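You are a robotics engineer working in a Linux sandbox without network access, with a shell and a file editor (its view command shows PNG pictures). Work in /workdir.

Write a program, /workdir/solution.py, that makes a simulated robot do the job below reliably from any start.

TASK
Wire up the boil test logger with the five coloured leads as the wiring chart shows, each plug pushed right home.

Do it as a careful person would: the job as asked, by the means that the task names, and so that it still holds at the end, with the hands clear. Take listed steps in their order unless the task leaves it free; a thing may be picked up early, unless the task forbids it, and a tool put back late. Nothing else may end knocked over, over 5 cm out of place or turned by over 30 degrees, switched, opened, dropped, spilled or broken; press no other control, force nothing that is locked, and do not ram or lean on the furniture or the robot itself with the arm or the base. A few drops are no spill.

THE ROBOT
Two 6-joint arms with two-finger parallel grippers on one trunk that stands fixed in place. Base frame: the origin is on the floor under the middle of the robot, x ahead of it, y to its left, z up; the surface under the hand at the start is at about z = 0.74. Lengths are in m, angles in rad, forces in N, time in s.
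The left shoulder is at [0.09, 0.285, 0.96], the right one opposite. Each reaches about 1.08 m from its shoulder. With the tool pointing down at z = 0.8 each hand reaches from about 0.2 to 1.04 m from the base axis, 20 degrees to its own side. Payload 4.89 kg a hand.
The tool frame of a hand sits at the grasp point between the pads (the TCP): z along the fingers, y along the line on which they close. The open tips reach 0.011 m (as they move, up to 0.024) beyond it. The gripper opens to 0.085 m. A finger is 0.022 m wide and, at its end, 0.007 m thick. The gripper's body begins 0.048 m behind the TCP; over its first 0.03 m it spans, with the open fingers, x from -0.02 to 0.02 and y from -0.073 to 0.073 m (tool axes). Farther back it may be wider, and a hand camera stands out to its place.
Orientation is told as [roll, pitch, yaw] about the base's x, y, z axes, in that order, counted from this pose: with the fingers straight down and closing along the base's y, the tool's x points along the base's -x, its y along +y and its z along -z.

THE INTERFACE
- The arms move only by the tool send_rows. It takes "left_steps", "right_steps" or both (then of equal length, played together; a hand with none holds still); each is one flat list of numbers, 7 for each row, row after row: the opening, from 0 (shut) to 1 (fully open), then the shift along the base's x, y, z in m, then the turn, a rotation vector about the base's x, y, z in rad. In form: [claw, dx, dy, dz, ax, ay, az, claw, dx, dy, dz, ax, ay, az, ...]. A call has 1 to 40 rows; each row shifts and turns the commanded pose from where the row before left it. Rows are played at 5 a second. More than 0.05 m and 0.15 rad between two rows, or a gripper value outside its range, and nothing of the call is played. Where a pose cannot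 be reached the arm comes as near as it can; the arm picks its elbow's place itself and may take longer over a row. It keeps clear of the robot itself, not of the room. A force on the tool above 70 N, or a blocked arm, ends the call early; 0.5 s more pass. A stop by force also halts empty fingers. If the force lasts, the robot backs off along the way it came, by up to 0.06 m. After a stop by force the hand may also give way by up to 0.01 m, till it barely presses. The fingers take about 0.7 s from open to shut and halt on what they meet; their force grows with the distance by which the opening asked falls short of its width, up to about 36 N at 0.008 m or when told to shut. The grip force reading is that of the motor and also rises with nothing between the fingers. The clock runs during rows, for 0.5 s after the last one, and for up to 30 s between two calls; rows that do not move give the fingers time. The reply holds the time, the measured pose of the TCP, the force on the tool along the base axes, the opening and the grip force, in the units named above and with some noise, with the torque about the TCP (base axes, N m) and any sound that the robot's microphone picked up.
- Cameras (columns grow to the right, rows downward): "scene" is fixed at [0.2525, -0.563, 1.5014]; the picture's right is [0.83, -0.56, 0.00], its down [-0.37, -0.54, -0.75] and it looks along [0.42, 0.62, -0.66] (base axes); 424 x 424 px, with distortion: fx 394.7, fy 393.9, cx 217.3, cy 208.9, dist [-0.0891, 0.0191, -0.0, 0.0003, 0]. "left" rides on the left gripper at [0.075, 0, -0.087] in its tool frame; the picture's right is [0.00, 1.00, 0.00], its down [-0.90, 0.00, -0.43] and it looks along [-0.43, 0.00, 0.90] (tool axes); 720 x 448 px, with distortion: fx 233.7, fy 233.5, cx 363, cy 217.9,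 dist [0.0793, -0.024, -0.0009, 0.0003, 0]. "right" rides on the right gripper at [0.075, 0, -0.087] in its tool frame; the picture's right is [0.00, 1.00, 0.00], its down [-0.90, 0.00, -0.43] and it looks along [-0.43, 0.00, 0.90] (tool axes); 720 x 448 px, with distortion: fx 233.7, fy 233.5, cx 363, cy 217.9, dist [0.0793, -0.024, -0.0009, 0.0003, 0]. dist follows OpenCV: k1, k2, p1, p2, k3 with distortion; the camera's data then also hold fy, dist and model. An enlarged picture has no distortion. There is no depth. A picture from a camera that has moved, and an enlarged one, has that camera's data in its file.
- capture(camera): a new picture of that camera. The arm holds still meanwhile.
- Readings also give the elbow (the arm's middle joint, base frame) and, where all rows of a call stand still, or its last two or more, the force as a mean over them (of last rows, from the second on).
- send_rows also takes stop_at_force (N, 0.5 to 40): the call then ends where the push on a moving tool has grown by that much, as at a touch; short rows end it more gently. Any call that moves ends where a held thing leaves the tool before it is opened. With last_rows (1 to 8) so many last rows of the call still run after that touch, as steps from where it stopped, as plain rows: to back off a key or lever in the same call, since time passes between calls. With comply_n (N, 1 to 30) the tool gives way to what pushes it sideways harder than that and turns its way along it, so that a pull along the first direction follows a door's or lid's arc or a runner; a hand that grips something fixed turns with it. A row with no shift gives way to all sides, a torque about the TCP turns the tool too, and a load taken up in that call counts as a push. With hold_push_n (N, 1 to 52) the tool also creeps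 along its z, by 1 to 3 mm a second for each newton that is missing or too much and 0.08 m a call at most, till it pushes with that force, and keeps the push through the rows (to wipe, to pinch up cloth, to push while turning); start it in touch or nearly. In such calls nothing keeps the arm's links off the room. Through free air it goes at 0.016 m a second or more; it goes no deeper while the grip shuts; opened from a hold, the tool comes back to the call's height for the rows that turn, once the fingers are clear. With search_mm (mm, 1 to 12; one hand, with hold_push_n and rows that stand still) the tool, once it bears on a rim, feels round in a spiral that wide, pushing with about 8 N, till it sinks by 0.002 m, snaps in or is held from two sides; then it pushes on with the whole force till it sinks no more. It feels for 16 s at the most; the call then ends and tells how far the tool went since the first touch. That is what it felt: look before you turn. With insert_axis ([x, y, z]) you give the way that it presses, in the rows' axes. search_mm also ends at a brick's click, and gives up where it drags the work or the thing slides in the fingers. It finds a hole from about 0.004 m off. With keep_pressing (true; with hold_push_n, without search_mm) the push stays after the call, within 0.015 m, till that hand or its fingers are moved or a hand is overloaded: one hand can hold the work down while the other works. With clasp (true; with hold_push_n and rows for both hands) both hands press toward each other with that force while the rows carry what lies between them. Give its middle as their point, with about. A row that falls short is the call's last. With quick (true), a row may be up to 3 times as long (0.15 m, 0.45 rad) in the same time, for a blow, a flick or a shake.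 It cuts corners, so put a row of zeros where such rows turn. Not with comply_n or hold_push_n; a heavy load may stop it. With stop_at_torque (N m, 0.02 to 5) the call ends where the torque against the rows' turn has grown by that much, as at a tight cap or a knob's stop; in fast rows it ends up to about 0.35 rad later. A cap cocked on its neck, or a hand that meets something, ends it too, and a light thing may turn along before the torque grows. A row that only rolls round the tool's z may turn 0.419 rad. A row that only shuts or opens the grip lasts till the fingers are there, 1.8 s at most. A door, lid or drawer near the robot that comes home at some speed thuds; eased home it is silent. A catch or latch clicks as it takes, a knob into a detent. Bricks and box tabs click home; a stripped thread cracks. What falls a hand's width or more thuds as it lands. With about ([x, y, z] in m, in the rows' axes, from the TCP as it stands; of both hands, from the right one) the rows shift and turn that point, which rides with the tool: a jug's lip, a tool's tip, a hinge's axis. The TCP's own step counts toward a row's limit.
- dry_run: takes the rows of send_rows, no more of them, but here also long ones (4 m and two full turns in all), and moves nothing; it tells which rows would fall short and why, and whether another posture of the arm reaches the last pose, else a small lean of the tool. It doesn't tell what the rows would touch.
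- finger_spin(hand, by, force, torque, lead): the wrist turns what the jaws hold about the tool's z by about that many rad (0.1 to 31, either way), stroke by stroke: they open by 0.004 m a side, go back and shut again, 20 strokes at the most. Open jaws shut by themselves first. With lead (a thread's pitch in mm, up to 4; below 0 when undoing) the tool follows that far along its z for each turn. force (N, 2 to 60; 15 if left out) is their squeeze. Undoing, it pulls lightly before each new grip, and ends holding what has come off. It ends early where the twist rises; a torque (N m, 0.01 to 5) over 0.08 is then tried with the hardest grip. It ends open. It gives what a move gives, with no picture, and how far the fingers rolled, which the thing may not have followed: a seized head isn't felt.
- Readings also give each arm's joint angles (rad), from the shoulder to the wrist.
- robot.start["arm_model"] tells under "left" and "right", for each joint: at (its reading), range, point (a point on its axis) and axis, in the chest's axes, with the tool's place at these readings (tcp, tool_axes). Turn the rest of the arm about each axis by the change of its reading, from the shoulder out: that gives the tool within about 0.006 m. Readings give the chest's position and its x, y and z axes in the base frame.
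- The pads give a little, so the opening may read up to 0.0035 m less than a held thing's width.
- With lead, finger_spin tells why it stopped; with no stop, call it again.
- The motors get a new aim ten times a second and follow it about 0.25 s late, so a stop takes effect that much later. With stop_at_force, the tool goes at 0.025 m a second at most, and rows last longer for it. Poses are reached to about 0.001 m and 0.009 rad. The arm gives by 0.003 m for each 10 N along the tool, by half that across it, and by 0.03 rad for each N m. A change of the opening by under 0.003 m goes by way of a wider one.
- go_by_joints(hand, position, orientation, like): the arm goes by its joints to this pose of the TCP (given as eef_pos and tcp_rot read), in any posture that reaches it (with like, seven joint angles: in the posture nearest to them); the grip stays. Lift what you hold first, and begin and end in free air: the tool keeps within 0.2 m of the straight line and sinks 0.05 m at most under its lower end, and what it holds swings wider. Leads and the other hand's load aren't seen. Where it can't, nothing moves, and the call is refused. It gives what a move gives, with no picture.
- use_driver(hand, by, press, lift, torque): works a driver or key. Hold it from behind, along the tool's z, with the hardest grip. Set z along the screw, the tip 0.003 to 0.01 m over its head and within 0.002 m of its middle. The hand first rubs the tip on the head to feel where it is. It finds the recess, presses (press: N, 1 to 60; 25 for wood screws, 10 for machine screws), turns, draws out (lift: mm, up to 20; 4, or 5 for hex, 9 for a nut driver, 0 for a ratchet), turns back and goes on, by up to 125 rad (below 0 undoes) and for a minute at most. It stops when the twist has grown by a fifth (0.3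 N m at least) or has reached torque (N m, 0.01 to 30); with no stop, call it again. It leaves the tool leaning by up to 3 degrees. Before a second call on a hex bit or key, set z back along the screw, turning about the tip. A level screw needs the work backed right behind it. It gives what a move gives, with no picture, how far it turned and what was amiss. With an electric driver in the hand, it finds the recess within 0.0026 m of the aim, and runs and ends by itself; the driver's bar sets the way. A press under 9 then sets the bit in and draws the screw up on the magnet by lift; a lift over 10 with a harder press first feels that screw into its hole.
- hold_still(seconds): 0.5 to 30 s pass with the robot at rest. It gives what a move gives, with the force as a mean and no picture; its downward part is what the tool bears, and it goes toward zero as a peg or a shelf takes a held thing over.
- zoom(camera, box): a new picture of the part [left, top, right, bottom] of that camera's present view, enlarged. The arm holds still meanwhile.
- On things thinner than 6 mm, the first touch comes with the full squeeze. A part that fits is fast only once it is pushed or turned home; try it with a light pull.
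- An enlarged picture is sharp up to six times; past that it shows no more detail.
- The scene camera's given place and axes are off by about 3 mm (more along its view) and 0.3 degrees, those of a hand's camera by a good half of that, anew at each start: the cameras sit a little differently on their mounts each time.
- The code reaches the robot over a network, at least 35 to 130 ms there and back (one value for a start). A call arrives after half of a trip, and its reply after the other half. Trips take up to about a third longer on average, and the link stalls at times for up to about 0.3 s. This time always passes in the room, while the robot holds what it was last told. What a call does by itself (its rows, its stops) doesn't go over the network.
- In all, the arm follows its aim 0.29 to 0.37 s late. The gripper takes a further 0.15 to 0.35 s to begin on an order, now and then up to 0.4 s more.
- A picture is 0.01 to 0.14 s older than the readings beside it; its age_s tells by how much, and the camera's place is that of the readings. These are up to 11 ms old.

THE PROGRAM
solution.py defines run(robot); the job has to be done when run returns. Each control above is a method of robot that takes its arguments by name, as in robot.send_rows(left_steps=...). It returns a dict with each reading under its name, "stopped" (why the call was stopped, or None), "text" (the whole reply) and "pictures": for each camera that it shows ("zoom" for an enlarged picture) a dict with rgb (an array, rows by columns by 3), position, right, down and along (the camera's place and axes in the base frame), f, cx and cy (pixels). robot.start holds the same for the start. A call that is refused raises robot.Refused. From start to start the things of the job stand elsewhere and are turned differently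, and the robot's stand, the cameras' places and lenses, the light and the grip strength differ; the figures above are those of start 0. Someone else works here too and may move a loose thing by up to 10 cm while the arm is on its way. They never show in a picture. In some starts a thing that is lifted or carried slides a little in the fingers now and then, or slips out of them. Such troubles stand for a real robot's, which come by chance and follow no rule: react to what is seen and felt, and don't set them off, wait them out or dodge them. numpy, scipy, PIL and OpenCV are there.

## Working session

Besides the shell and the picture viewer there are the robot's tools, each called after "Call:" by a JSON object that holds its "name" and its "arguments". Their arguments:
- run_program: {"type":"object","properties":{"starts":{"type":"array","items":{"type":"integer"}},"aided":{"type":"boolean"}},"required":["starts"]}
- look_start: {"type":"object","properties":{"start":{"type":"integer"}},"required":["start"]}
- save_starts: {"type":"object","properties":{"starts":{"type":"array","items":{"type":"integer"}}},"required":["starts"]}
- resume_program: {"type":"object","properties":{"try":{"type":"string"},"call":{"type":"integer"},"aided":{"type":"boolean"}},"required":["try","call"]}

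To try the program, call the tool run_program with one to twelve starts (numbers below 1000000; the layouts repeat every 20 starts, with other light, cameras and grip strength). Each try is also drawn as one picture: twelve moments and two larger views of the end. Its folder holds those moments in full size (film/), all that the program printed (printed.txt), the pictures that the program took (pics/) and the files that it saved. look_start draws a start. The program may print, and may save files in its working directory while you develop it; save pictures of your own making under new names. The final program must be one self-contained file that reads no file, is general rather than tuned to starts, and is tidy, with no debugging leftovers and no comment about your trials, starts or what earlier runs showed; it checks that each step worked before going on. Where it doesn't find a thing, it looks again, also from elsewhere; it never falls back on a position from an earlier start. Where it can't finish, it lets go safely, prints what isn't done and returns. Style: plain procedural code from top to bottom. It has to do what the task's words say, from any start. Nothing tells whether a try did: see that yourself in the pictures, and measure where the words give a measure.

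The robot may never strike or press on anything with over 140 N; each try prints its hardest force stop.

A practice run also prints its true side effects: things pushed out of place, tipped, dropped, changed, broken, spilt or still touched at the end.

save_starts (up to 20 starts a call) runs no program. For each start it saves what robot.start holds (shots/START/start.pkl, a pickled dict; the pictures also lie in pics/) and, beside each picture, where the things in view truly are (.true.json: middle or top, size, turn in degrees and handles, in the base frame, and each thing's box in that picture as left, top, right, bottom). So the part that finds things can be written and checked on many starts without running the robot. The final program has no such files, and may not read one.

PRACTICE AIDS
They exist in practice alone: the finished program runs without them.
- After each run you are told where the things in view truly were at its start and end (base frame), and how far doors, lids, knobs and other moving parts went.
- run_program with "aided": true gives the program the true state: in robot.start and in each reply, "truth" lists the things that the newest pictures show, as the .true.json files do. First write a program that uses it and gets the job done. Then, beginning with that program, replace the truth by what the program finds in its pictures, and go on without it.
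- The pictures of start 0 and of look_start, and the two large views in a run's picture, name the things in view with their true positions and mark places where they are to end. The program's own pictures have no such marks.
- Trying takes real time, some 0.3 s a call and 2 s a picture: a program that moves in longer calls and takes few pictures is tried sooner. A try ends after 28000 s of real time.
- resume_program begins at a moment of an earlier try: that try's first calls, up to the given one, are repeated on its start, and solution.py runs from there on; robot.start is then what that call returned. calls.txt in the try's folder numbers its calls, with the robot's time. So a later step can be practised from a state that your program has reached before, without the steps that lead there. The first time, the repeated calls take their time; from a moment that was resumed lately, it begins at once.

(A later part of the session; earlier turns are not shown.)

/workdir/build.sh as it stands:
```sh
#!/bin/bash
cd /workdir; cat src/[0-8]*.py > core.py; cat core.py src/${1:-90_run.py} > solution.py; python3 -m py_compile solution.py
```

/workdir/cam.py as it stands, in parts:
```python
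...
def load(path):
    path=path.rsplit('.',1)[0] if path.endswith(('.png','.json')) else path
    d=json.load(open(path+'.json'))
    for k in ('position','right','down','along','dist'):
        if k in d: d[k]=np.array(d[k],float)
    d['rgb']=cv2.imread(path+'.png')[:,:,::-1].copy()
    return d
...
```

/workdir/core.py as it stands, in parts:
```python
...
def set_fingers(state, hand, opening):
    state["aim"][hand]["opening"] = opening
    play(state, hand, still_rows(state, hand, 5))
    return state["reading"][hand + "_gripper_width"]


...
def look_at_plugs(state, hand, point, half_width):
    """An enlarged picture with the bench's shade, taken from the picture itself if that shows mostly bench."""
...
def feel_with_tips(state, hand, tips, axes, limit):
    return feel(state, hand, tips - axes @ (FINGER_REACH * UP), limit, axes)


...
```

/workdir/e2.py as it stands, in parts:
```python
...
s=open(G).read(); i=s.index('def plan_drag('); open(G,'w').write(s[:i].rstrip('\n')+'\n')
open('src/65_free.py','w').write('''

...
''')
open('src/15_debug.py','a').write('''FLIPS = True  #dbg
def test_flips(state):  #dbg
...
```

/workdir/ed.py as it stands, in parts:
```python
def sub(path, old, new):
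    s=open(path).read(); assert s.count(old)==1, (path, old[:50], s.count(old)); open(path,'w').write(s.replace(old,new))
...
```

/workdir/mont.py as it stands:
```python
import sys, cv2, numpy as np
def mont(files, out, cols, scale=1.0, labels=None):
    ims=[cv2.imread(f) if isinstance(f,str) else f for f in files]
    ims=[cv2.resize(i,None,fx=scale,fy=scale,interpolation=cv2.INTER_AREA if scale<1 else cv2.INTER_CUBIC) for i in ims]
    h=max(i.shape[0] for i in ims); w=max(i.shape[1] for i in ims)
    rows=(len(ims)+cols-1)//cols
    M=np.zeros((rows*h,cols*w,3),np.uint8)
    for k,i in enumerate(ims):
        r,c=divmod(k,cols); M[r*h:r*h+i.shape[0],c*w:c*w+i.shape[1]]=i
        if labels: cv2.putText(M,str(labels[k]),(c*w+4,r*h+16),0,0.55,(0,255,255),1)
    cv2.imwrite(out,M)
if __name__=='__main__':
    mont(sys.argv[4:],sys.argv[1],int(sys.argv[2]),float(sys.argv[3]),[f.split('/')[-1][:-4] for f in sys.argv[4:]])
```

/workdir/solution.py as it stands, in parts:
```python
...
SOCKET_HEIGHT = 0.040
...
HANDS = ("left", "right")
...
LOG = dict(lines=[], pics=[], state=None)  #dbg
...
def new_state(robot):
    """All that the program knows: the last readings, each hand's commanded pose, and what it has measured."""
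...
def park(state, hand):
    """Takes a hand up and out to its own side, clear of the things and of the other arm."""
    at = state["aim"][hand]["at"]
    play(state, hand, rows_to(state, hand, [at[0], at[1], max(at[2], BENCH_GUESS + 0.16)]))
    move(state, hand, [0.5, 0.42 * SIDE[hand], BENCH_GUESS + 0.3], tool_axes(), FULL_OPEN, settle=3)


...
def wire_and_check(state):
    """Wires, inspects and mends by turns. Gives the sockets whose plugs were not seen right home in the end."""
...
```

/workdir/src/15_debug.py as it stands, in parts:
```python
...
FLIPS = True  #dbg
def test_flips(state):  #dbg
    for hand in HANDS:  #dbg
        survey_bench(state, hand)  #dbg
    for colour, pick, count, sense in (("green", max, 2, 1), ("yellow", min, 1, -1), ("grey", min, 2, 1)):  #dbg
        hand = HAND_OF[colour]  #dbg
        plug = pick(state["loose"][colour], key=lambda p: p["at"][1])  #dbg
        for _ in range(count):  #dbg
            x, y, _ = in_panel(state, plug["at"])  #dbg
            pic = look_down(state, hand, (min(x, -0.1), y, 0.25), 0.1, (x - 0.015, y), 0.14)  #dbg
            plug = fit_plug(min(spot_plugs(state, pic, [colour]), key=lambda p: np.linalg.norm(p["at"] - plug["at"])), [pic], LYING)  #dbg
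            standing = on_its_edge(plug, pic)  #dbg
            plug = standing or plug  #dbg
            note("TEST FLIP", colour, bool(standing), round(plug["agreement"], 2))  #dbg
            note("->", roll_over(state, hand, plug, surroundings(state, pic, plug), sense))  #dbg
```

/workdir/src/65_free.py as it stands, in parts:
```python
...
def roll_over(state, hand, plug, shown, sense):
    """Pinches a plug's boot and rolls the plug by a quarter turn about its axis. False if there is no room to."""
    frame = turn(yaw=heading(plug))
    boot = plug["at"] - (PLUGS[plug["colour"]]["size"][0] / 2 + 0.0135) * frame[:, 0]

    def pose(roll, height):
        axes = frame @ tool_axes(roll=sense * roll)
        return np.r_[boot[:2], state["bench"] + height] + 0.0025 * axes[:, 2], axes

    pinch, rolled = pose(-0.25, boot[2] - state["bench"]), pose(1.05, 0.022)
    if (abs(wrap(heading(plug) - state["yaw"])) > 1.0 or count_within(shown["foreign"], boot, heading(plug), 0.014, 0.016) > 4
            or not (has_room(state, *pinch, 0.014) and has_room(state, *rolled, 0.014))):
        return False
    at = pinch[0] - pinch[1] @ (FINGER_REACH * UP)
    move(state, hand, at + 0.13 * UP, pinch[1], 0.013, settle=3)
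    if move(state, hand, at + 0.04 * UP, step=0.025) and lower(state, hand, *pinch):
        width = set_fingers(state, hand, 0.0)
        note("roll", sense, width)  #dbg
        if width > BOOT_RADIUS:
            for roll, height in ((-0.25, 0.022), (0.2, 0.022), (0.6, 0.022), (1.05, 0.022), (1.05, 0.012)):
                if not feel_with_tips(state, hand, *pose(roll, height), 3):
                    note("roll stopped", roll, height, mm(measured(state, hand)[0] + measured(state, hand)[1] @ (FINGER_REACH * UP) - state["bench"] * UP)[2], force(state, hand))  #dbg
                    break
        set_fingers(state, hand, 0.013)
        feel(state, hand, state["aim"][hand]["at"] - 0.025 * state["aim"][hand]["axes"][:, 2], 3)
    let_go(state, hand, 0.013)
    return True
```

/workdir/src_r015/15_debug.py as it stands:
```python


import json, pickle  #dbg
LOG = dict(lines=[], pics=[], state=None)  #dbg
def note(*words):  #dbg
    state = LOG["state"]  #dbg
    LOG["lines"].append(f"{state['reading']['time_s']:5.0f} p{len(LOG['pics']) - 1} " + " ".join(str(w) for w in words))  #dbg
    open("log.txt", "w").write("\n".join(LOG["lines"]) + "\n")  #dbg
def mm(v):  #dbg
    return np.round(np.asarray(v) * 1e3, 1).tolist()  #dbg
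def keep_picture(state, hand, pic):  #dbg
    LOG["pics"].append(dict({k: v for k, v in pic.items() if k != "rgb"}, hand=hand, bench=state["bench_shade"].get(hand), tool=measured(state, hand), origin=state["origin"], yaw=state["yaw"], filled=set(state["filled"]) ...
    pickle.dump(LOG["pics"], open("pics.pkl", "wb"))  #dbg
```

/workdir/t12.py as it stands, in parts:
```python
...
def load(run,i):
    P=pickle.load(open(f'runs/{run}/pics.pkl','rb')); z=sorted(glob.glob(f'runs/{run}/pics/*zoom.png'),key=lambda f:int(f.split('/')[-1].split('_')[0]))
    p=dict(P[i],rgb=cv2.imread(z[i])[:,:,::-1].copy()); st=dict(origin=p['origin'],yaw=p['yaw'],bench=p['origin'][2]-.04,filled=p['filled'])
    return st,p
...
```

```bash
cd /workdir && cat src/70_insert.py src/80_plan.py src/90_run.py; cat pv.py lg.py ed.py
```

```text
# ---------------------------------------------------------------- plugging in

def holds(state, hand, held):
    return abs(state["reading"][hand + "_gripper_width"] - PLUGS[held["colour"]]["size"][1]) < 0.003


def pin_tip(held):
    kind = PLUGS[held["colour"]]
    return held["at"] + (kind["size"][0] / 2 + kind["pin"]) * held["axes"][:, 0]


def draw_out(state, hand, held, aside):
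    """Backs the gripped plug out just above the bench, so that its pins are under no cable or plug when it rises."""
    plug, aim = in_world(state, hand, held), state["aim"][hand]
    shift = aside - 0.03 * plug["axes"][:, 0]
    shift -= max(0.0, in_panel(state, pin_tip(plug) + shift)[0] + 0.06) * turn(yaw=state["yaw"])[:, 0]
    shift *= has_room(state, aim["at"] + shift + aim["axes"] @ (FINGER_REACH * UP), aim["axes"], 0.03)
    rows = rows_to(state, hand, aim["at"] + 0.005 * UP, step=0.005)
    play(state, hand, rows + rows_to(state, hand, aim["at"] + shift + 0.002 * UP, step=0.01), stop_at_force=4)


def carry(state, hand, held, goal, limit):
    """Takes the held plug over the others and down until its tip is at the goal, level and facing the panel."""
    tip, axes = pin_tip(held), turn(yaw=state["yaw"]) @ held["axes"].T
    aim = state["aim"][hand]
    start, end = in_panel(state, aim["at"] + aim["axes"] @ tip), in_panel(state, goal)
    # Each leg: the tip's place in the panel frame, the tool's axes.
    legs = [([start[0], start[1], 0.03], aim["axes"]), ([min(end[0], -0.045), end[1], 0.03], axes),
            ([min(end[0], -0.015), end[1], 0.03], axes), ([min(end[0], -0.015), end[1], end[2]], axes), (end, axes)]
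    for part in (legs[:1], legs[1:]):
        if not holds(state, hand, held):
            return False
        rows = [row for place, leg_axes in part
                for row in rows_to(state, hand, on_panel(state, place) - leg_axes @ tip, leg_axes, step=0.012)]
        if len(part) > 1 and limit == SNAG and test_drop(state, hand, rows):  #dbg
            return False  #dbg
        if not play(state, hand, rows, stop_at_force=limit):
            note("carry", state["reading"]["stopped"], state["reading"][hand + "_gripper_width"], force(state, hand))  #dbg
            return False
    return holds(state, hand, held)


def lay_down(state, hand, held, place):
    """Puts the held plug back on the bench near a place, well in front of the panel, and lets go."""
    if holds(state, hand, held):
        x, y, _ = in_panel(state, place)
        carry(state, hand, held, on_panel(state, [min(x + 0.02, -0.08), y, 0.02 - SOCKET_HEIGHT]), 2 * SNAG)
        above_bench = measured(state, hand)[0][2] - FINGER_REACH - state["bench"]
        feel(state, hand, state["aim"][hand]["at"] - above_bench * UP, 3, step=0.003)
    let_go(state, hand, PLUGS[held["colour"]]["size"][1] + 0.01)


def check_grip(state, hand, held, pic):
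    """The held plug's pose, corrected if the picture shows that it has slid; None if it can't be made out."""
    before = in_world(state, hand, held["outline"])
    now = fit_plug(before, [pic], IN_FINGERS)
    change = now["axes"] @ before["axes"].T
    pixels = np.linalg.norm(project(pic, now["at"]) - project(pic, before["at"]))
    slide = pixels * np.linalg.norm(now["at"] - pic["position"]) / pic["f"]
    tilt = Rotation.from_matrix(change).magnitude()
    note("in hand", mm((now["at"] - before["at"]) @ before["axes"]), "slide", mm(slide), "tilt", round(tilt, 3), round(now["agreement"], 2))  #dbg
    if now["agreement"] < 0.5 or slide > 0.007 or tilt > 0.25:
        return None
    if slide < 0.0007 and tilt < 0.04:
        return held
    plug = in_world(state, hand, held)
    plug.update(at=now["at"] + change @ (plug["at"] - before["at"]), axes=change @ plug["axes"])
    return dict(in_tool(state, hand, plug), outline=in_tool(state, hand, now))


def plug_at_socket(state, socket, hole, pic):
    """The plug in a socket, with the gap between the middle of its front and the panel; None if it isn't seen there."""
    colour, axes = COLOUR_OF[socket], turn(yaw=state["yaw"])
    half = PLUGS[colour]["size"][0] / 2
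    seen = fit_plug(dict(colour=colour, at=hole - half * axes[:, 0], axes=axes), [pic], [0.005, 0.002, 0.0001, 0.01, 0.01, 0.08])
    seen["gap"] = (hole - seen["at"] - half * seen["axes"][:, 0]) @ axes[:, 0]
    note("gap", socket, mm(seen["gap"]), "skew", round(np.degrees(heading(seen) - state["yaw"]), 1), round(seen["agreement"], 2))  #dbg
    return seen if seen["agreement"] > 0.45 else None


def line_up(state, hand, held, socket):
    """Sets the pins straight in front of the holes. Gives the held plug and the socket as the camera sees them."""
    kind = PLUGS[held["colour"]]
    inward, sideways, _ = turn(yaw=state["yaw"]).T
    hole = on_panel(state, [0, SOCKETS[socket], 0])
    for _ in range(3):
        axes = turn(yaw=state["yaw"]) @ held["axes"].T
        move(state, hand, hole - STAND_OFF * inward - axes @ pin_tip(held), axes, step=0.005)
        trim(state, hand, pin_tip(held), hole - STAND_OFF * inward, within=0.001, tries=1)
        plug = in_world(state, hand, held)
        pic = look_at_held(state, hand, plug)
        checked = check_grip(state, hand, held, pic) if holds(state, hand, held) else None
        if checked is None:
            break
        if checked is held:
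            if cable_span(plug, pic, kind["size"][0] / 2 + 0.001, kind["size"][0] / 2 + 0.01, WIRING) > 0.85:
                break
            holes = find_holes(state, pic, socket, kind["pin_width"] / 2 + 0.004, 0.006)
            seen = np.mean(holes, axis=0) if holes else hole
            note("holes", len(holes), mm(seen - hole))  #dbg
            goal = hole + ((seen - hole) @ sideways) * sideways - 0.003 * inward
            feel(state, hand, state["aim"][hand]["at"] + goal - pin_tip(plug), 5, step=0.003)
            left = trim(state, hand, pin_tip(held), goal)
            note("trimmed", mm(left), Rotation.from_matrix(in_world(state, hand, held)["axes"]).as_rotvec().round(3))  #dbg
            return held, seen
        held = checked
    return None, None


def push_in(state, hand, held, socket, hole):
    """Feels the pins into the holes and pushes the plug home. True if it is seen flush with the panel."""
    inward = turn(yaw=state["yaw"])[:, 0]
    pin = PLUGS[held["colour"]]["pin"]

    def depth():
        return in_panel(state, pin_tip(in_world(state, hand, held)))[0]

    entered = feel(state, hand, state["aim"][hand]["at"] + (0.006 - depth()) * inward, 12, step=0.0015)
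    note("enter", entered, mm(depth()), force(state, hand))  #dbg
    if depth() < 0.002:
        play(state, hand, still_rows(state, hand, 5), hold_push_n=14, search_mm=4, insert_axis=inward.tolist())
        note("search", mm(depth()), force(state, hand), state["reading"]["stopped"])  #dbg
        if depth() < 0.002:
            return False
    for push in (20, 28):
        feel(state, hand, state["aim"][hand]["at"] + (pin + 0.009 - depth()) * inward, push, step=0.0015)
        note("push", push, mm(depth()), "of", pin, force(state, hand), bool(state["reading"]["stopped"]))  #dbg
        seen = plug_at_socket(state, socket, hole, look_at_held(state, hand, in_world(state, hand, held)))
        if seen is not None and seen["gap"] < HOME_GAP:
            return True
    return False


def plug_in(state, hand, held, socket, aside):
    """Carries the gripped plug to its socket and pushes it "home"; if it "snagged" or "missed", lays it down again."""
    inward = turn(yaw=state["yaw"])[:, 0]
    taken_from = in_world(state, hand, held)["at"] + aside
    draw_out(state, hand, held, aside)
    arrived = carry(state, hand, held, on_panel(state, [-STAND_OFF, SOCKETS[socket], 0]), SNAG)
    outcome = "snagged" if holds(state, hand, held) and not arrived else "missed"
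    if arrived:
        lined_up, hole = line_up(state, hand, held, socket)
        if lined_up is not None:
            held = lined_up
            if push_in(state, hand, held, socket, hole):
                let_go(state, hand, PLUGS[held["colour"]]["size"][1] + 0.012)
                return "home"
        if holds(state, hand, held):
            feel(state, hand, state["aim"][hand]["at"] - 0.03 * inward, 30, step=0.003)
    note("LAY DOWN", outcome, state["reading"][hand + "_gripper_width"])  #dbg
    lay_down(state, hand, held, taken_from)
    return outcome


# ---------------------------------------------------------------- the order of the work

def open_sockets(state, colour):
    return [socket for socket in WIRING[colour] if socket not in state["filled"]]


def survey_bench(state, hand):
    """Finds the loose plugs that this hand deals with, looking farther afield while any is missing."""
    colours = [colour for colour in WIRING if HAND_OF[colour] == hand and open_sockets(state, colour)]
    stations = [(-0.21, 0.26), (-0.21, 0.07), (-0.21, 0.42), (-0.21, -0.1), (-0.38, 0.3), (-0.38, 0.05), (-0.16, 0.34), (-0.16, 0.16)]
    pics, spotted = [], []
    state["loose"].update({colour: [] for colour in WIRING if HAND_OF[colour] == hand})
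    for x, y in stations if colours else []:
        pics.append(look_down(state, hand, (x, y * SIDE[hand], 0.3), -0.08, (x + 0.05, y * SIDE[hand]), 0.23))
        spotted += spot_plugs(state, pics[-1], colours)
        for colour in colours:
            plugs = []
            for plug in sorted(spotted, key=lambda plug: -plug["score"]):
                if plug["colour"] == colour and all(np.linalg.norm(plug["at"] - other["at"]) > 0.016 for other in plugs):
                    plugs.append(plug)
            state["loose"][colour] = plugs[:len(open_sockets(state, colour))]
        sure = [sum(plug["score"] > 0.7 for plug in state["loose"][colour]) == len(open_sockets(state, colour)) for colour in colours]
        if len(pics) > 1 and all(sure):
            break
    for plug in (plug for colour in colours for plug in state["loose"][colour]):
        plug["cable"], plug["covered"] = max((trace_cable(pic, plug) for pic in pics), key=lambda trace: len(trace[0]))
    state["surveyed"].add(hand)
    note("survey", hand, [(p["colour"][:3], *np.round(in_panel(state, p["at"])[:2] * 1e3).astype(int).tolist(), round(np.degrees(heading(p))), round(p["score"], 2)) for c in colours for p in state["loose"][c]])  #dbg


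def possible_moves(state):
    """Each loose plug with its socket: the left plug of a lead goes to its left socket."""
    moves = []
    for colour in WIRING:
        plugs = sorted(state["loose"][colour], key=lambda plug: in_panel(state, plug["at"])[1])
        sockets = sorted(open_sockets(state, colour), key=SOCKETS.get)
        if len(plugs) < len(sockets):
            sockets.sort(key=lambda socket: sum(abs(in_panel(state, plug["at"])[1] - SOCKETS[socket]) for plug in plugs))
        moves += zip(plugs, sockets)
    return moves


def crossings(plug, other):
    """Where another lead lies over a plug's cable: the distances from the pins along the plug's and along the other's."""
    apart = np.linalg.norm((plug["cable"][:, None] - other["cable"])[..., :2], axis=-1)
    under, over = np.nonzero((apart < 0.008) & plug["covered"][:, None] & (other["colour"] != plug["colour"]))
    return 0.002 * under, 0.002 * over


def passes_over(state, plug, socket, other, margin=0.0):
    here, there = in_panel(state, plug["at"])[1], in_panel(state, other["at"])[1]
    return min(here, SOCKETS[socket] - margin) < there < max(here, SOCKETS[socket] + margin)


def twist(state, plug, socket, other):
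    """How far from its pins a plug's cable runs under a lead that it has to pass over, which would twist the two; else 0."""
    under, _ = crossings(plug, other)
    return under.min() if len(under) and passes_over(state, plug, socket, other, 0.03) else 0.0


def span(colour):
    first, second = WIRING[colour]
    return abs(SOCKETS[first] - SOCKETS[second])


def below_socket(state, plug, socket):
    x, y, _ = in_panel(state, plug["at"])
    return x > -0.06 and abs(y - SOCKETS[socket]) < 0.04


def harm(state, plug, socket, other, other_socket):
    """How badly plugging this in now is likely to tow, cover or entangle another loose plug."""
    colour = plug["colour"]
    here, there = in_panel(state, plug["at"])[:2], in_panel(state, other["at"])[:2]
    ends = [np.array([-0.06, SOCKETS[socket]])] + [np.array([-0.06, SOCKETS[name]]) for name in WIRING[colour] if name in state["filled"]]
    ends += [in_panel(state, mate["at"] - 0.05 * mate["axes"][:, 0])[:2] for mate in state["loose"][colour] if mate is not plug]
    # The lead will lie in a V from its two ends.
    slack = np.sqrt(max(LEAD_LENGTH ** 2 - np.sum((ends[0] - ends[-1]) ** 2), 0))
    bight = (ends[0] + ends[-1]) / 2 - [slack / 2, 0]
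    lay = np.concatenate([np.linspace(end, bight, 40) for end in (ends[:1] if other["colour"] == colour else ends)])
    cost = 0.6 * np.exp(-(np.linalg.norm(lay - there, axis=1).min() / 0.035) ** 2) + 0.6 * below_socket(state, other, socket)
    # A plug that is passed over now and has to pass back over this lead later winds the two round each other.
    # With the lead's other end that only matters where the lower lead has the more slack.
    if passes_over(state, plug, socket, other):
        back_over = [(end[1] - there[1]) * (SOCKETS[other_socket] - end[1]) > 0 for end in (ends[0], ends[-1])]
        cost += 0.2 + 4 * back_over[0] + 3 * (back_over[1] and span(other["colour"]) < span(colour))
    under, over = crossings(plug, other)
    towing = np.exp(-under / 0.24 - over / 0.18).max(initial=0.0)
    return cost + 3.5 * towing + 4 * (twist(state, plug, socket, other) > NEAR_PLUG)


def next_move(state):
    """The plug to deal with next, its socket, and whether it is to go "in", "aside" or "out from under" another lead."""
    moves = possible_moves(state)
    hopeful = [(plug, socket) for plug, socket in moves if len(state["attempts"][socket]) < MOST_ATTEMPTS]

    def cost(move):
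        plug, socket = move
        attempts = state["attempts"][socket]
        setbacks = len(attempts) - min(attempts.count("dragged") + attempts.count("rolled"), 2)
        return (sum(harm(state, plug, socket, *other) for other in moves if other[0] is not plug)
                + 2 * abs(in_panel(state, plug["at"])[1] - SOCKETS[socket]) + 0.5 * setbacks
                + 0.15 * (HAND_OF[plug["colour"]] != state["working"]))

    if not hopeful:
        return None
    note("costs", [(s, round(float(cost((p, s))), 2)) for p, s in hopeful])  #dbg
    plug, socket = min(hopeful, key=cost)
    for other, other_socket in hopeful:
        if other is not plug and below_socket(state, other, socket) and len(state["attempts"][other_socket]) < 3:
            return other, other_socket, "aside"
    if len(state["attempts"][socket]) < 2 and any(0 < twist(state, plug, socket, other) <= NEAR_PLUG for other, _ in moves):
        return plug, socket, "out from under"
    return plug, socket, "in"


def try_move(state, plug, socket, way):
    """One attempt to get a plug into its socket, or to free it for the next attempt. Gives how that ended."""
    hand, attempts = HAND_OF[plug["colour"]], state["attempts"][socket]
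    x, y, _ = in_panel(state, plug["at"])
    pic = look_down(state, hand, (min(x, -0.1), y, 0.25), 0.1, (x - 0.015, y), 0.14)
    near = [other for other in spot_plugs(state, pic, [plug["colour"]]) if np.linalg.norm(other["at"] - plug["at"]) < 0.025]
    if not near:
        note("not there")  #dbg
        return "gone"
    plug = fit_plug(near[0], [pic], LYING)
    note("MOVE", socket, mm(in_panel(state, plug["at"])), round(np.degrees(heading(plug))), round(plug["agreement"], 2), way)  #dbg
    standing = on_its_edge(plug, pic) if plug["agreement"] < 0.7 else None
    plug = standing or plug
    shown = surroundings(state, pic, plug)
    upright = standing is None and not on_its_back(plug, pic)
    note("STANDING" if standing else "ON ITS BACK") if not upright else 0  #dbg
    # If a first roll from its edge puts it on its back, it is rolled the other way from then on.
    sense = SIDE[hand] * (1 if standing and "rolled" not in attempts else -1)
    if not upright and attempts[-4:] != ["rolled"] * 4 and roll_over(state, hand, plug, shown, sense):
        return "rolled"
    grasp = plan_grasp(state, plug, shown) if upright and way == "in" else None
    snagged = attempts[-1:] == ["snagged"]
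    if grasp is None or snagged or attempts[-2:] == ["missed"] * 2:
        from_afar = snagged or way == "out from under" or (attempts.count("dragged") % 2 == 1 and x > -0.18)
        if drag_by_cable(state, hand, plug, from_afar):
            return "dragged"
    if grasp is None:
        note("blocked")  #dbg
        return "blocked"
    held = grip_plug(state, hand, plug, grasp)
    return "missed" if held is None else plug_in(state, hand, held, socket, away_from_cables(grasp))


def reseat(state, socket, plug):
    """Grips a plug that stands off its socket or askew, sets it straight and pushes it home again."""
    hand, (_, width, height) = HAND_OF[plug["colour"]], PLUGS[plug["colour"]]["size"]
    grasp = dict(point=plug["at"] - 0.002 * plug["axes"][:, 0], yaw=heading(plug), lean=0.25, opening=width + 0.01, entry=None,
                 height=plug["at"][2] - height / 2)
    state["filled"].remove(socket)
    held = grip_plug(state, hand, plug, grasp)
    state["filled"].add(socket)
    if held is not None:
        depth = in_panel(state, pin_tip(in_world(state, hand, held)))[0]
        axes = turn(yaw=state["yaw"]) @ held["axes"].T
        feel(state, hand, on_panel(state, [depth, SOCKETS[socket], 0]) - axes @ pin_tip(held), 15, axes)
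        push_in(state, hand, held, socket, on_panel(state, [0, SOCKETS[socket], 0]))
    let_go(state, hand, grasp["opening"])


def inspect(state, hand):
    """Looks at this hand's plugs in their sockets. Gives those that aren't right home; a socket without one is open again."""
    plugs = {}
    for socket in [socket for socket in SOCKETS if socket in state["filled"] and HAND_OF[COLOUR_OF[socket]] == hand]:
        for x, aside in ((-0.1, 0.0), (-0.12, 0.05), (-0.12, -0.05)):
            pic = look_down(state, hand, (x, SOCKETS[socket] + aside, 0.24), 0.0, (0.0, SOCKETS[socket]), 0.05)
            plug = plug_at_socket(state, socket, on_panel(state, [0, SOCKETS[socket], 0]), pic)
            if plug is not None:
                plugs[socket] = plug
                break
        else:
            state["filled"].remove(socket)
    # What most of them show is the camera's own error.
    flush = min(np.percentile([plug["gap"] for plug in plugs.values()] or [0], 30), 0.0007)
    return {socket: plug for socket, plug in plugs.items()
            if plug["gap"] > flush + 0.001 or abs(wrap(heading(plug) - state["yaw"])) > MOST_SKEW}


def wire_up(state):
    """Plugs in one plug after another, each chosen from a fresh look at the bench."""
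    for hand in HANDS:
        survey_bench(state, hand)
    while (step := next_move(state)) is not None:
        plug, socket, way = step
        hand = HAND_OF[plug["colour"]]
        if hand in state["surveyed"]:
            state["surveyed"].clear()
            outcome = try_move(state, plug, socket, way)
            state["attempts"][socket].append(outcome)
            if outcome == "home":
                state["filled"].add(socket)
        survey_bench(state, hand)


def wire_and_check(state):
    """Wires, inspects and mends by turns. Gives the sockets whose plugs were not seen right home in the end."""
    for rounds_left in (3, 2, 1, 0):
        wire_up(state)
        amiss = {socket: plug for hand in HANDS for socket, plug in inspect(state, hand).items()}
        undone = [socket for socket in SOCKETS if socket in amiss or socket not in state["filled"]]
        note("AMISS", undone) if undone else 0  #dbg
        if not undone or not rounds_left:
            return undone
        for socket, plug in amiss.items():
            work_with(state, HAND_OF[plug["colour"]])
            reseat(state, socket, plug)


def put_down_whatever_is_held(state):
    hand = state["working"]
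    at, axes = measured(state, hand)
    state["aim"][hand].update(at=at, axes=axes)
    if state["aim"][hand]["opening"] == 0:
        feel(state, hand, at - (at[2] - FINGER_REACH - state["bench"]) * UP, 3, step=0.003)
        let_go(state, hand, state["reading"][hand + "_gripper_width"] + 0.012)


def run(robot):
    state = new_state(robot)
    LOG["state"] = state  #dbg
    try:
        if not survey_panel(state):
            print("Nothing is wired: the sockets were not found.")
            return
        test_flips(state) if FLIPS else 0  #dbg
        undone = wire_and_check(state)
    except robot.Refused as refusal:
        print(f"The robot refused a step ({refusal}); the wiring is unchecked.")
        undone = [socket for socket in SOCKETS if socket not in state["filled"]]
        if state["working"] is not None:
            put_down_whatever_is_held(state)
    if state["working"] is not None:
        park(state, state["working"])
    if undone:
        print("Not done: no plug is right home in " + ", ".join(undone) + ".")
    print({k: "".join(o[0] for o in v) for k, v in state["attempts"].items() if v != ["home"]})  #dbg
import sys,glob,cv2
from mont import mont
# usage: pv.py cols scale run:p,p,p run:p,...
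ims=[];labs=[]
for a in sys.argv[3:]:
    run,ps=a.split(':'); z=sorted(glob.glob(f'runs/{run}/pics/*zoom.png'),key=lambda f:int(f.split('/')[-1].split('_')[0]))
    for p in ps.split(','): ims.append(cv2.imread(z[int(p)])); labs.append(run[-3:]+' p'+p)
mont(ims,'v/a.png',int(sys.argv[1]),float(sys.argv[2]),labs)
import sys,re
# usage: lg.py run t0 t1 [skip-regex]
run=sys.argv[1]; t0=float(sys.argv[2]); t1=float(sys.argv[3]); skip=sys.argv[4] if len(sys.argv)>4 else 'costs'
for l in open(f'runs/{run}/log.txt'):
    l=re.sub(r'stopped in row (\d+) \(\w+ hand\): the force on the tool changed by as much as was asked; the commanded pose now lies on the row.s line, as far along as the tool got',r'FSTOP\1',l.rstrip())
    if re.match(r"\s*\d+ p",l) and t0<=float(l.split()[0])<=t1 and not re.search(skip,l): print(l.strip()[:230])
def sub(path, old, new):
    s=open(path).read(); assert s.count(old)==1, (path, old[:50], s.count(old)); open(path,'w').write(s.replace(old,new))
def between(path, a, b, new):
    s=open(path).read(); i=s.index(a); j=s.index(b,i) if b else len(s); open(path,'w').write(s[:i]+new+s[j:])
```

```bash
cd /workdir && python3 lg.py 019_start203 0 330 'costs|holes|trimmed|enter|push|gap|in hand' | head -70; python3 pv.py 3 0.75 019_start203:4,5,6,7,8,9
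```

```text
0 p-1 panel at [0.737 0.082 0.002], likeness 0.83
45 p-1 fit [0.7393 0.0804 0.7806] 0.0002 [ 0.6  1.1 -1.5 -6.2 -1.9  0.4] [-1.   1.6  0.9 -2.5 -0.9  1. ] [3, 4, 3, 4, 4, 3, 3, 3, 2, 3] 0.25
53 p1 survey left [('blu', -139, 169, 23, 0.98), ('blu', -119, 114, 23, 0.98), ('yel', -66, 27, 8, 0.91), ('yel', -55, -31, 8, 0.86), ('gre', -103, 231, -7, 0.91), ('gre', -93, 290, -7, 0.91)]
69 p3 survey right [('gre', -61, -184, 0, 0.99), ('gre', -59, -244, 0, 0.98), ('red', -151, -255, 15, 1.0), ('red', -165, -198, 15, 1.0)]
80 p4 TEST FLIP green False 0.66
91 p4 down [-0.1, -0.2, 0.3] [-0.8  0.1 -0.3]
93 p4 roll 1 0.0069
101 p4 roll stopped 1.05 0.012 15.6 [-0.6  0.   0.2]
111 p4 -> True
114 p5 TEST FLIP green False 0.69
126 p5 down [-1.1, 0.5, 0.6] [ 0.  -0.4  0.3]
128 p5 roll 1 0.0063
134 p5 roll stopped 1.05 0.022 19.5 [-0.2  0.2 -0.4]
145 p5 -> True
148 p6 TEST FLIP yellow False 0.55
158 p6 down [0.0, 0.3, 0.4] [ 0.2 -0.1  0.1]
160 p6 roll -1 0.0068
167 p6 roll stopped 1.05 0.012 15.9 [-0.3 -0.7  0.9]
178 p6 -> True
185 p7 TEST FLIP grey False 0.99
191 p7 off [5.0, 2.9, 2.1] [-0.006 -0.002  0.002] [ 0.652 -0.159  0.806]
198 p7 down [0.6, 0.1, -0.3] [-0.7  0.7 -0.6]
200 p7 roll 1 0.0068
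218 p7 -> True
221 p8 TEST FLIP grey False 0.97
233 p8 down [-0.0, -0.3, -0.2] [0.9 1.  2.6]
235 p8 roll 1 0.0068
253 p8 -> True
265 p10 survey left [('blu', -118, 114, 23, 0.98), ('blu', -138, 160, 15, 0.98), ('yel', -66, 29, 8, 0.9), ('yel', -55, -39, 8, 0.86), ('gre', -90, 306, 0, 0.95), ('gre', -104, 227, -7, 0.91)]
281 p12 survey right [('gre', -61, -185, 0, 0.99), ('gre', -59, -238, 8, 0.98), ('red', -166, -198, 15, 1.02), ('red', -151, -255, 15, 1.0)]
286 p13 MOVE OUT [-151.8, -255.3, -33.5] 14 0.59 in
286 p13 grasp 0.25 0.002  None
293 p14 hover 0 [-0.8, -0.6, 0.1] -0.003 1.0
300 p14 down [-0.3, -0.9, -0.0] [-0.8 -0.9  0.4]
302 p14 width 0.0127 [ 0.3 -0.5  0.2]
302 p15 gripped [-0.1, 0.2, 0.0] 0.96 free [-1.0, -0.1, 1.1] 0.046 0.98
```

View /workdir/v/a.png

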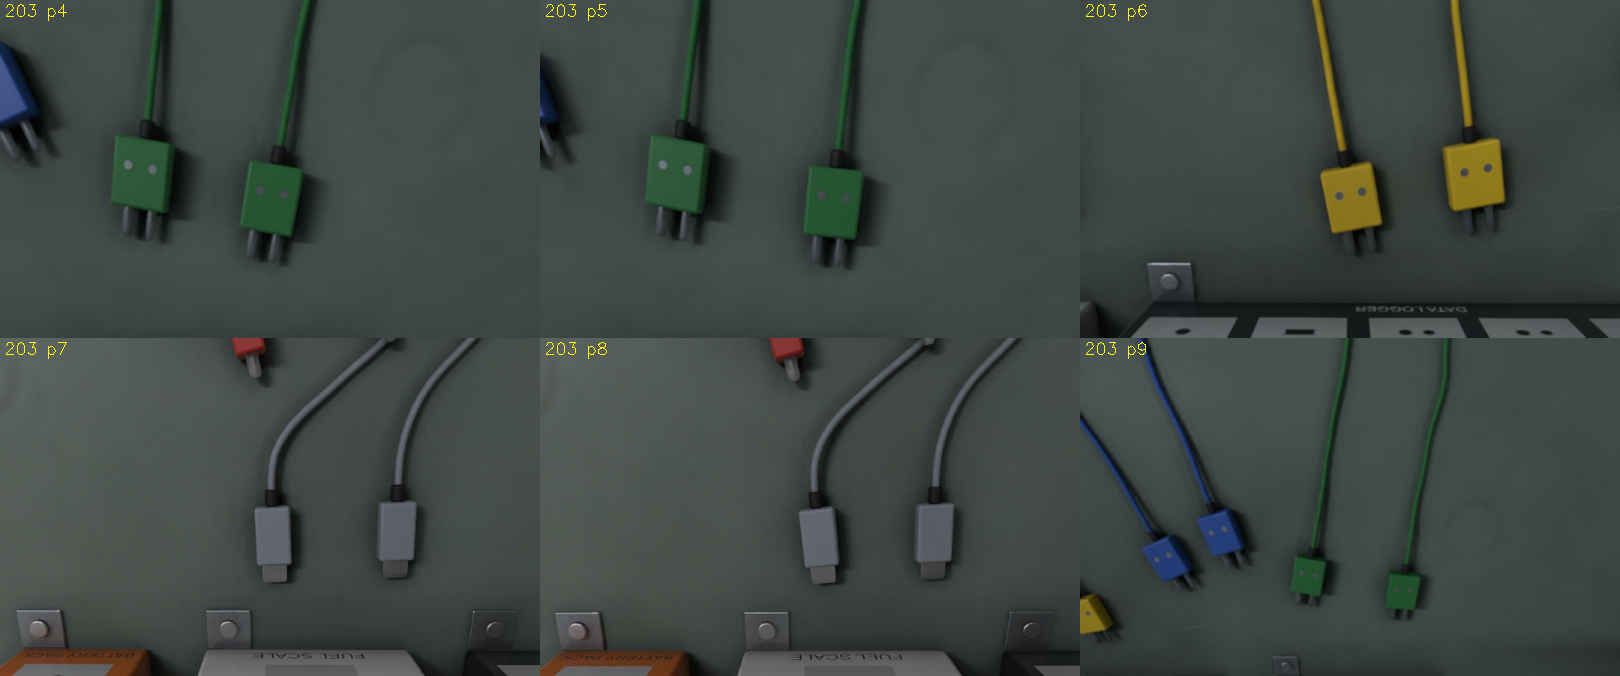

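```bash
cd /workdir && cp -r src src_r019 && python3 - <<'E'
from ed import *
sub('src/65_free.py','''                if not feel_with_tips(state, hand, *pose(roll, height), 3):
''','''                look_at_plugs(state, hand, plug["at"], 0.06) if FLIPS else 0  #dbg
                if not feel_with_tips(state, hand, *pose(roll, height), 3):
''')
sub('src/65_free.py','''        set_fingers(state, hand, 0.013)
''','''        look_at_plugs(state, hand, plug["at"], 0.06) if FLIPS else 0  #dbg
        set_fingers(state, hand, 0.013)
        look_at_plugs(state, hand, plug["at"], 0.06) if FLIPS else 0  #dbg
''')
sub('src/15_debug.py','''(("green", max, 2, 1), ("yellow", min, 1, -1), ("grey", min, 2, 1))''','''(("green", max, 1, 1), ("grey", min, 1, 1))''')
sub('src/90_run.py','''        test_flips(state) if FLIPS else 0  #dbg
''','''        if FLIPS:  #dbg
            return test_flips(state)  #dbg
''')
E
./build.sh
```

```text
(no output)
```

Call:
{"name": "run_program", "arguments": {"starts": [203]}}

```text
start 203: the program ran to its end; ended at 152 s after 90 calls; force stops 0; side effects: none; picture: runs/020_start203/film.png
truly, at the start (base frame, m): green lead middle [0.525, 0.361, 0.743]; green plug middle [0.649, 0.369, 0.746], turned -100.0 degrees; green plug middle [0.638, 0.31, 0.746], turned -100.0 degrees; blue lead middle [0.501, 0.179, 0.743]; blue plug middle [0.602, 0.25, 0.746], turned -69.0 degrees; blue plug middle [0.624, 0.193, 0.746], turned -69.0 degrees; yellow lead middle [0.562, 0.057, 0.743]; yellow plug middle [0.674, 0.109, 0.746], turned -79.0 degrees; yellow plug middle [0.685, 0.05, 0.746], turned -79.0 degrees; grey lead middle [0.577, -0.09, 0.742]; grey plug middle [0.677, -0.103, 0.745], turned -88.0 degrees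; grey plug middle [0.679, -0.163, 0.745], turned -88.0 degrees; red lead middle [0.467, -0.175, 0.743]; red plug middle [0.574, -0.118, 0.746], turned -76.0 degrees; red plug middle [0.588, -0.176, 0.746], turned -76.0 degrees
truly, at the end (base frame, m): green lead middle [0.526, 0.362, 0.743]; green plug middle [0.649, 0.371, 0.746], turned -100.0 degrees; green plug middle [0.638, 0.31, 0.746], turned -100.0 degrees; blue lead middle [0.5, 0.179, 0.743]; blue plug middle [0.602, 0.246, 0.746], turned -71.0 degrees; blue plug middle [0.624, 0.193, 0.746], turned -69.0 degrees; yellow lead middle [0.562, 0.057, 0.743]; yellow plug middle [0.674, 0.109, 0.746], turned -79.0 degrees; yellow plug middle [0.685, 0.05, 0.746], turned -79.0 degrees; grey lead middle [0.576, -0.089, 0.745]; grey plug middle [0.677, -0.103, 0.745], turned -88.0 degrees; grey plug middle [0.68, -0.157, 0.747], turned -88.0 degrees; red lead middle [0.467, -0.175, 0.743]; red plug middle [0.574, -0.118, 0.746], turned -76.0 degrees; red plug middle [0.588, -0.176, 0.746], turned -76.0 degrees; tin of split pins middle [0.945, -0.3, 0.766], turned -104.0 degrees
```

```bash
cd /workdir && python3 lg.py 020_start203 70 330 ; python3 pv.py 4 0.55 020_start203:5,6,7,8,9,10,11,13,14,15,16,17,18,19
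```

```text
80 p4 TEST FLIP green False 0.68
92 p4 down [0.2, 0.7, -0.9] [ 0.  -0.3 -1.2]
94 p4 roll 1 0.0067
102 p9 roll stopped 1.05 0.012 20.3 [ 1.2  0.5 -0.3]
112 p11 -> True
119 p12 TEST FLIP grey False 0.99
130 p12 down [0.2, -0.1, 0.4] [0.  0.6 3.1]
132 p12 roll 1 0.007
152 p19 -> True
```

View /workdir/v/a.png

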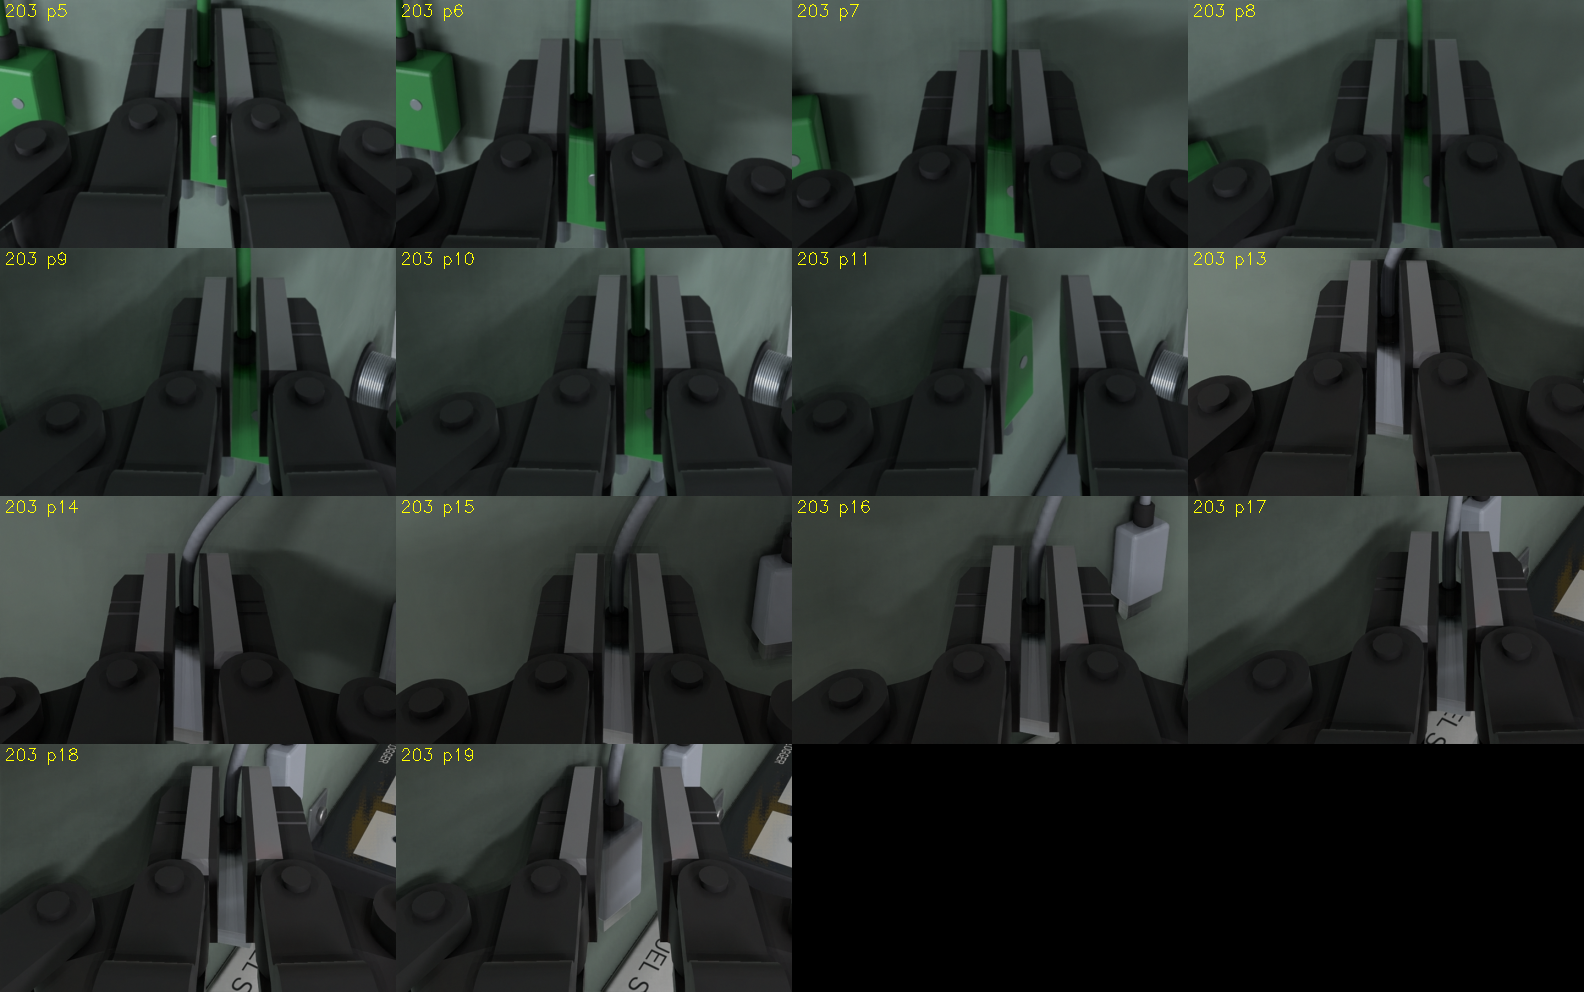

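```bash
cd /workdir && python3 lg.py 016_start171 440 640 'costs|holes|trimmed|enter|push|in hand|down' | cut -c1-200; grep -m1 ' fit ' runs/016_start171/log.txt; grep -c . runs/016_start171/calls.txt; sed -n 1,6p runs/016_start171/calls.txt; echo; python3 lg.py 017_start196 1560 1760 'costs|holes|trimmed|in hand|down' | cut -c1-200; grep -m1 ' fit ' runs/017_start196/log.txt
```

```text
443 p52 hover 0 [-0.1, 0.4, 0.0] 0.005 1.0
452 p53 hover 1 [-0.2, -0.1, -0.1] 0.004 1.0
459 p53 width 0.0258 [-0.9  0.6  8.6]
459 p54 gripped [2.4, -1.1, 0.0] 0.59 free [0.6, 0.1, 0.9] 0.043 0.63
476 p54 carry True None 0.0019 [-1.1 -0.6  0.3]
476 p54 LAY DOWN missed 0.0019
488 p56 survey left [('blu', -65, 176, 52, 1.02), ('yel', -125, 97, 30, 0.93), ('gre', -211, 289, 30, 0.97), ('gre', -184, 239, 22, 0.95)]
494 p57 MOVE T2 [-184.8, 239.4, -33.4] 26 0.92
494 p57 grasp 0.25 0.002  None
499 p58 hover 0 [-0.6, 0.3, 0.0] 0.002 1.0
508 p58 width 0.0246 [ 0.6 -0.3  0.7]
508 p59 gripped [-0.1, -0.0, -0.1] 1.0 free [1.6, -0.1, -1.3] -0.013 0.99
525 p59 carry True None 0.0246 [0.1 0.  0.6]
537 p61 gap T2 -0.5 skew 0.2 1.0
548 p63 survey left [('blu', -66, 177, 52, 1.01), ('yel', -124, 97, 30, 0.95), ('gre', -210, 289, 75, 0.96)]
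553 p64 MOVE WATER [-70.2, 183.4, -33.5] 49 0.44
553 p64 grasp 0.25 0.002  None
559 p65 hover 0 [10.0, 0.9, 0.1] 0.006 0.44
568 p65 width 0.0132 [ 1.5 -1.1 -0.5]
581 p67 survey left [('blu', -68, 179, 45, 1.01), ('yel', -124, 99, 30, 0.96), ('gre', -210, 289, 75, 0.96)]
586 p68 MOVE AIR [-209.5, 287.8, -33.4] 72 0.95
586 p68 grasp 0.25 0.002  None
593 p69 hover 0 [-0.4, 0.4, -0.1] 0.001 1.0
601 p69 width 0.0247 [ 0.   0.4 -0.1]
601 p70 gripped [0.2, 0.1, -0.1] 1.0 free [0.6, -0.0, -0.5] 0.005 1.0
615 p70 carry True None 0.025 [-0.4  0.1 -0.8]
628 p72 gap AIR -0.2 skew 0.2 1.0
638 p74 survey left [('blu', -61, 192, 22, 0.95), ('yel', -124, 95, 22, 0.88)]
   44 p-1 fit [0.7902 0.0296 0.7806] -0.0009 [ 1.1 -0.3  3.7 -2.9  1.2 -0.8] [ 0.7  1.6 -0.2 -2.   3.7 -1. ] [3, 4, 3, 4, 4, 3, 4, 3, 3, 3] 0.18
444
1 2.7 s send_rows
2 5.2 s send_rows
3 8.7 s send_rows
4 8.7 s capture
5 11.1 s send_rows
6 11.1 s capture

1562 p190 MOVE WATER [-162.6, 293.7, -33.5] 16 0.58 in
1562 p190 grasp 0.15 0.002 crowded [0.0, 6.0, 0.0]
1567 p191 hover 0 [1.9, -0.2, 0.0] -0.007 0.42
1578 p192 hover 1 [-3.5, -4.8, -0.0] -0.024 0.31
1586 p194 survey left [('blu', -133, 106, -30, 0.93), ('blu', -160, 277, 15, 0.72), ('gre', -89, 274, -82, 0.83)]
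1590 p195 MOVE T1 [-133.7, 106.9, -33.5] -30 0.59 in
1590 p195 grasp 0.15 0.002 crowded [0.0, 0.0, 0.0]
1595 p196 hover 0 [0.0, -0.6, 0.2] -0.014 0.93
1604 p197 hover 1 [-0.1, -0.1, 0.1] 0.002 0.89
1609 p197 width 0.0252 [-0.5 -0.5 -0.7]
1609 p198 gripped [0.3, 1.2, 0.0] 0.94 free [-0.1, 0.0, 0.0] -0.019 0.95
1620 p198 TEST DROP [-80.3, 108.3, 52.2]
1620 p198 LAY DOWN missed 0.0402
1630 p200 survey left [('blu', -64, 117, 0, 0.97), ('blu', -160, 277, 15, 0.74), ('gre', -89, 274, -82, 0.85)]
1635 p201 MOVE T2 [-91.0, 272.7, -33.5] -90 0.62 in
1635 p201 grasp 0.15 0.002 crowded [0.0, 0.0, 0.0]
1638 p202 drag near 0 0.0 [0.0, -0.0, 0.0] [-39.9, 37.9, 0.0] 1.52
1654 p203 cable offset 80 0.3
1661 p203 pinched 0.0067
1677 p205 survey left [('blu', -64, 117, 0, 0.97), ('blu', -153, 266, 8, 0.73), ('gre', -93, 336, -22, 0.98)]
1682 p206 MOVE T2 [-93.9, 336.4, -33.4] -23 0.74 in
1682 p206 grasp 0.25 0.002  None
1687 p207 hover 0 [0.2, 0.1, 0.1] 0.001 1.0
1698 p207 width 0.0247 [ 1.4  0.7 -0.4]
1698 p208 gripped [0.0, 0.9, -0.0] 1.0 free [1.1, 0.1, -1.0] -0.011 0.99
1730 p210 enter True 3.0 [-8.   1.2  1.4]
1733 p210 push 20 11.0 of 0.014 [ 0.4  0.1 -0.1] True
1733 p211 gap T2 3.7 skew 1.1 0.98
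1736 p211 push 28 12.4 of 0.014 [ 0.6  0.8 -0.7] True
1736 p212 gap T2 2.1 skew 1.0 0.98
1738 p212 LAY DOWN missed 0.0254
1739 p212 carry FSTOP2 0.0254 [-1.6 -0.2 -3.4]
   45 p-1 fit [0.7906 0.0307 0.7805] 0.0002 [-0.5  1.5 -2.1 -0.2  1.4 -0.3] [ 1.7  2.4 -2.7  2.9 -1.5 -0.9] [3, 4, 3, 4, 4, 3, 4, 3, 3, 3] 0.21
```

```bash
cd /workdir && awk '$2>546 && $2<555' runs/016_start171/calls.txt; echo; awk '$2>1675 && $2<1684' runs/017_start196/calls.txt
python3 - <<'E'
import pickle
for r,p in (("016_start171",63),("017_start196",205)):
    P=pickle.load(open(f'runs/{r}/pics.pkl','rb'))[p]; print(r,P['filled'],P['origin'],P['yaw'])
E
cat > src/93_resume.py <<'E'


class Shim:
    def __init__(self, robot):
        self.__dict__["robot"] = robot
        pictures = {}
        for hand in HANDS:
            reply = robot.capture(camera=hand)
            pictures[hand] = reply["pictures"][hand]
        self.__dict__["start"] = dict(reply, pictures=pictures)
    def __getattr__(self, name):
        return getattr(self.__dict__["robot"], name)


def run(robot):
    state = new_state(Shim(robot))
    LOG["state"] = state
    state.update(origin=np.array(RESUME["origin"]), yaw=RESUME["yaw"], filled=set(RESUME["filled"]), working=RESUME["working"],
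                 mount=dict(left=np.array(RESUME["left"]) * 1e-3, right=np.array(RESUME["right"]) * 1e-3))
    state["bench"] = state["origin"][2] - SOCKET_HEIGHT
    undone = wire_and_check(state)
    park(state, state["working"])
    print(undone, {k: "".join(o[0] for o in v) for k, v in state["attempts"].items() if v})
E
cat > mkresume.py <<'E'
import sys,re,pickle,subprocess
run,p,hand=sys.argv[1],int(sys.argv[2]),sys.argv[3]
P=pickle.load(open(f'runs/{run}/pics.pkl','rb'))[p]
l=[l for l in open(f'runs/{run}/log.txt') if ' fit ' in l][-1]
g=[list(map(float,x.split())) for x in re.findall(r'\[([^\],]*)\]',l)]
subprocess.run(['./build.sh','93_resume.py'])
open('solution.py','a').write("\nRESUME = "+repr(dict(origin=P['origin'].tolist(),yaw=float(P['yaw']),filled=sorted(P['filled']),working=hand,left=g[1],right=g[2]))+"\n")
E
python3 mkresume.py 016_start171 63 left; tail -1 solution.py
```

```text
295 548.5 s send_rows
296 548.6 s zoom
297 553.1 s send_rows
298 553.2 s zoom

962 1677.3 s send_rows
963 1677.3 s zoom
964 1681.5 s send_rows
965 1681.6 s zoom
016_start171 {'T2', 'DC', 'T1', 'OUT', 'T3', 'SCALE', 'DATA'} [0.79015716 0.02959074 0.78056263] -0.0009351937379539668
017_start196 {'FLAME', 'DC', 'OUT', 'T3', 'AIR', 'DATA'} [0.79061084 0.03065084 0.78052306] 0.00021255157943029932
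RESUME = {'origin': [0.7901571573606967, 0.02959074062407034, 0.7805626276426166], 'yaw': -0.0009351937379539668, 'filled': ['DATA', 'DC', 'OUT', 'SCALE', 'T1', 'T2', 'T3'], 'working': 'left', 'left': [1.1, -0.3, 3.7, -2.9, 1.2, -0.8], 'right': [0.7, 1.6, -0.2, -2.0, 3.7, -1.0]}
```

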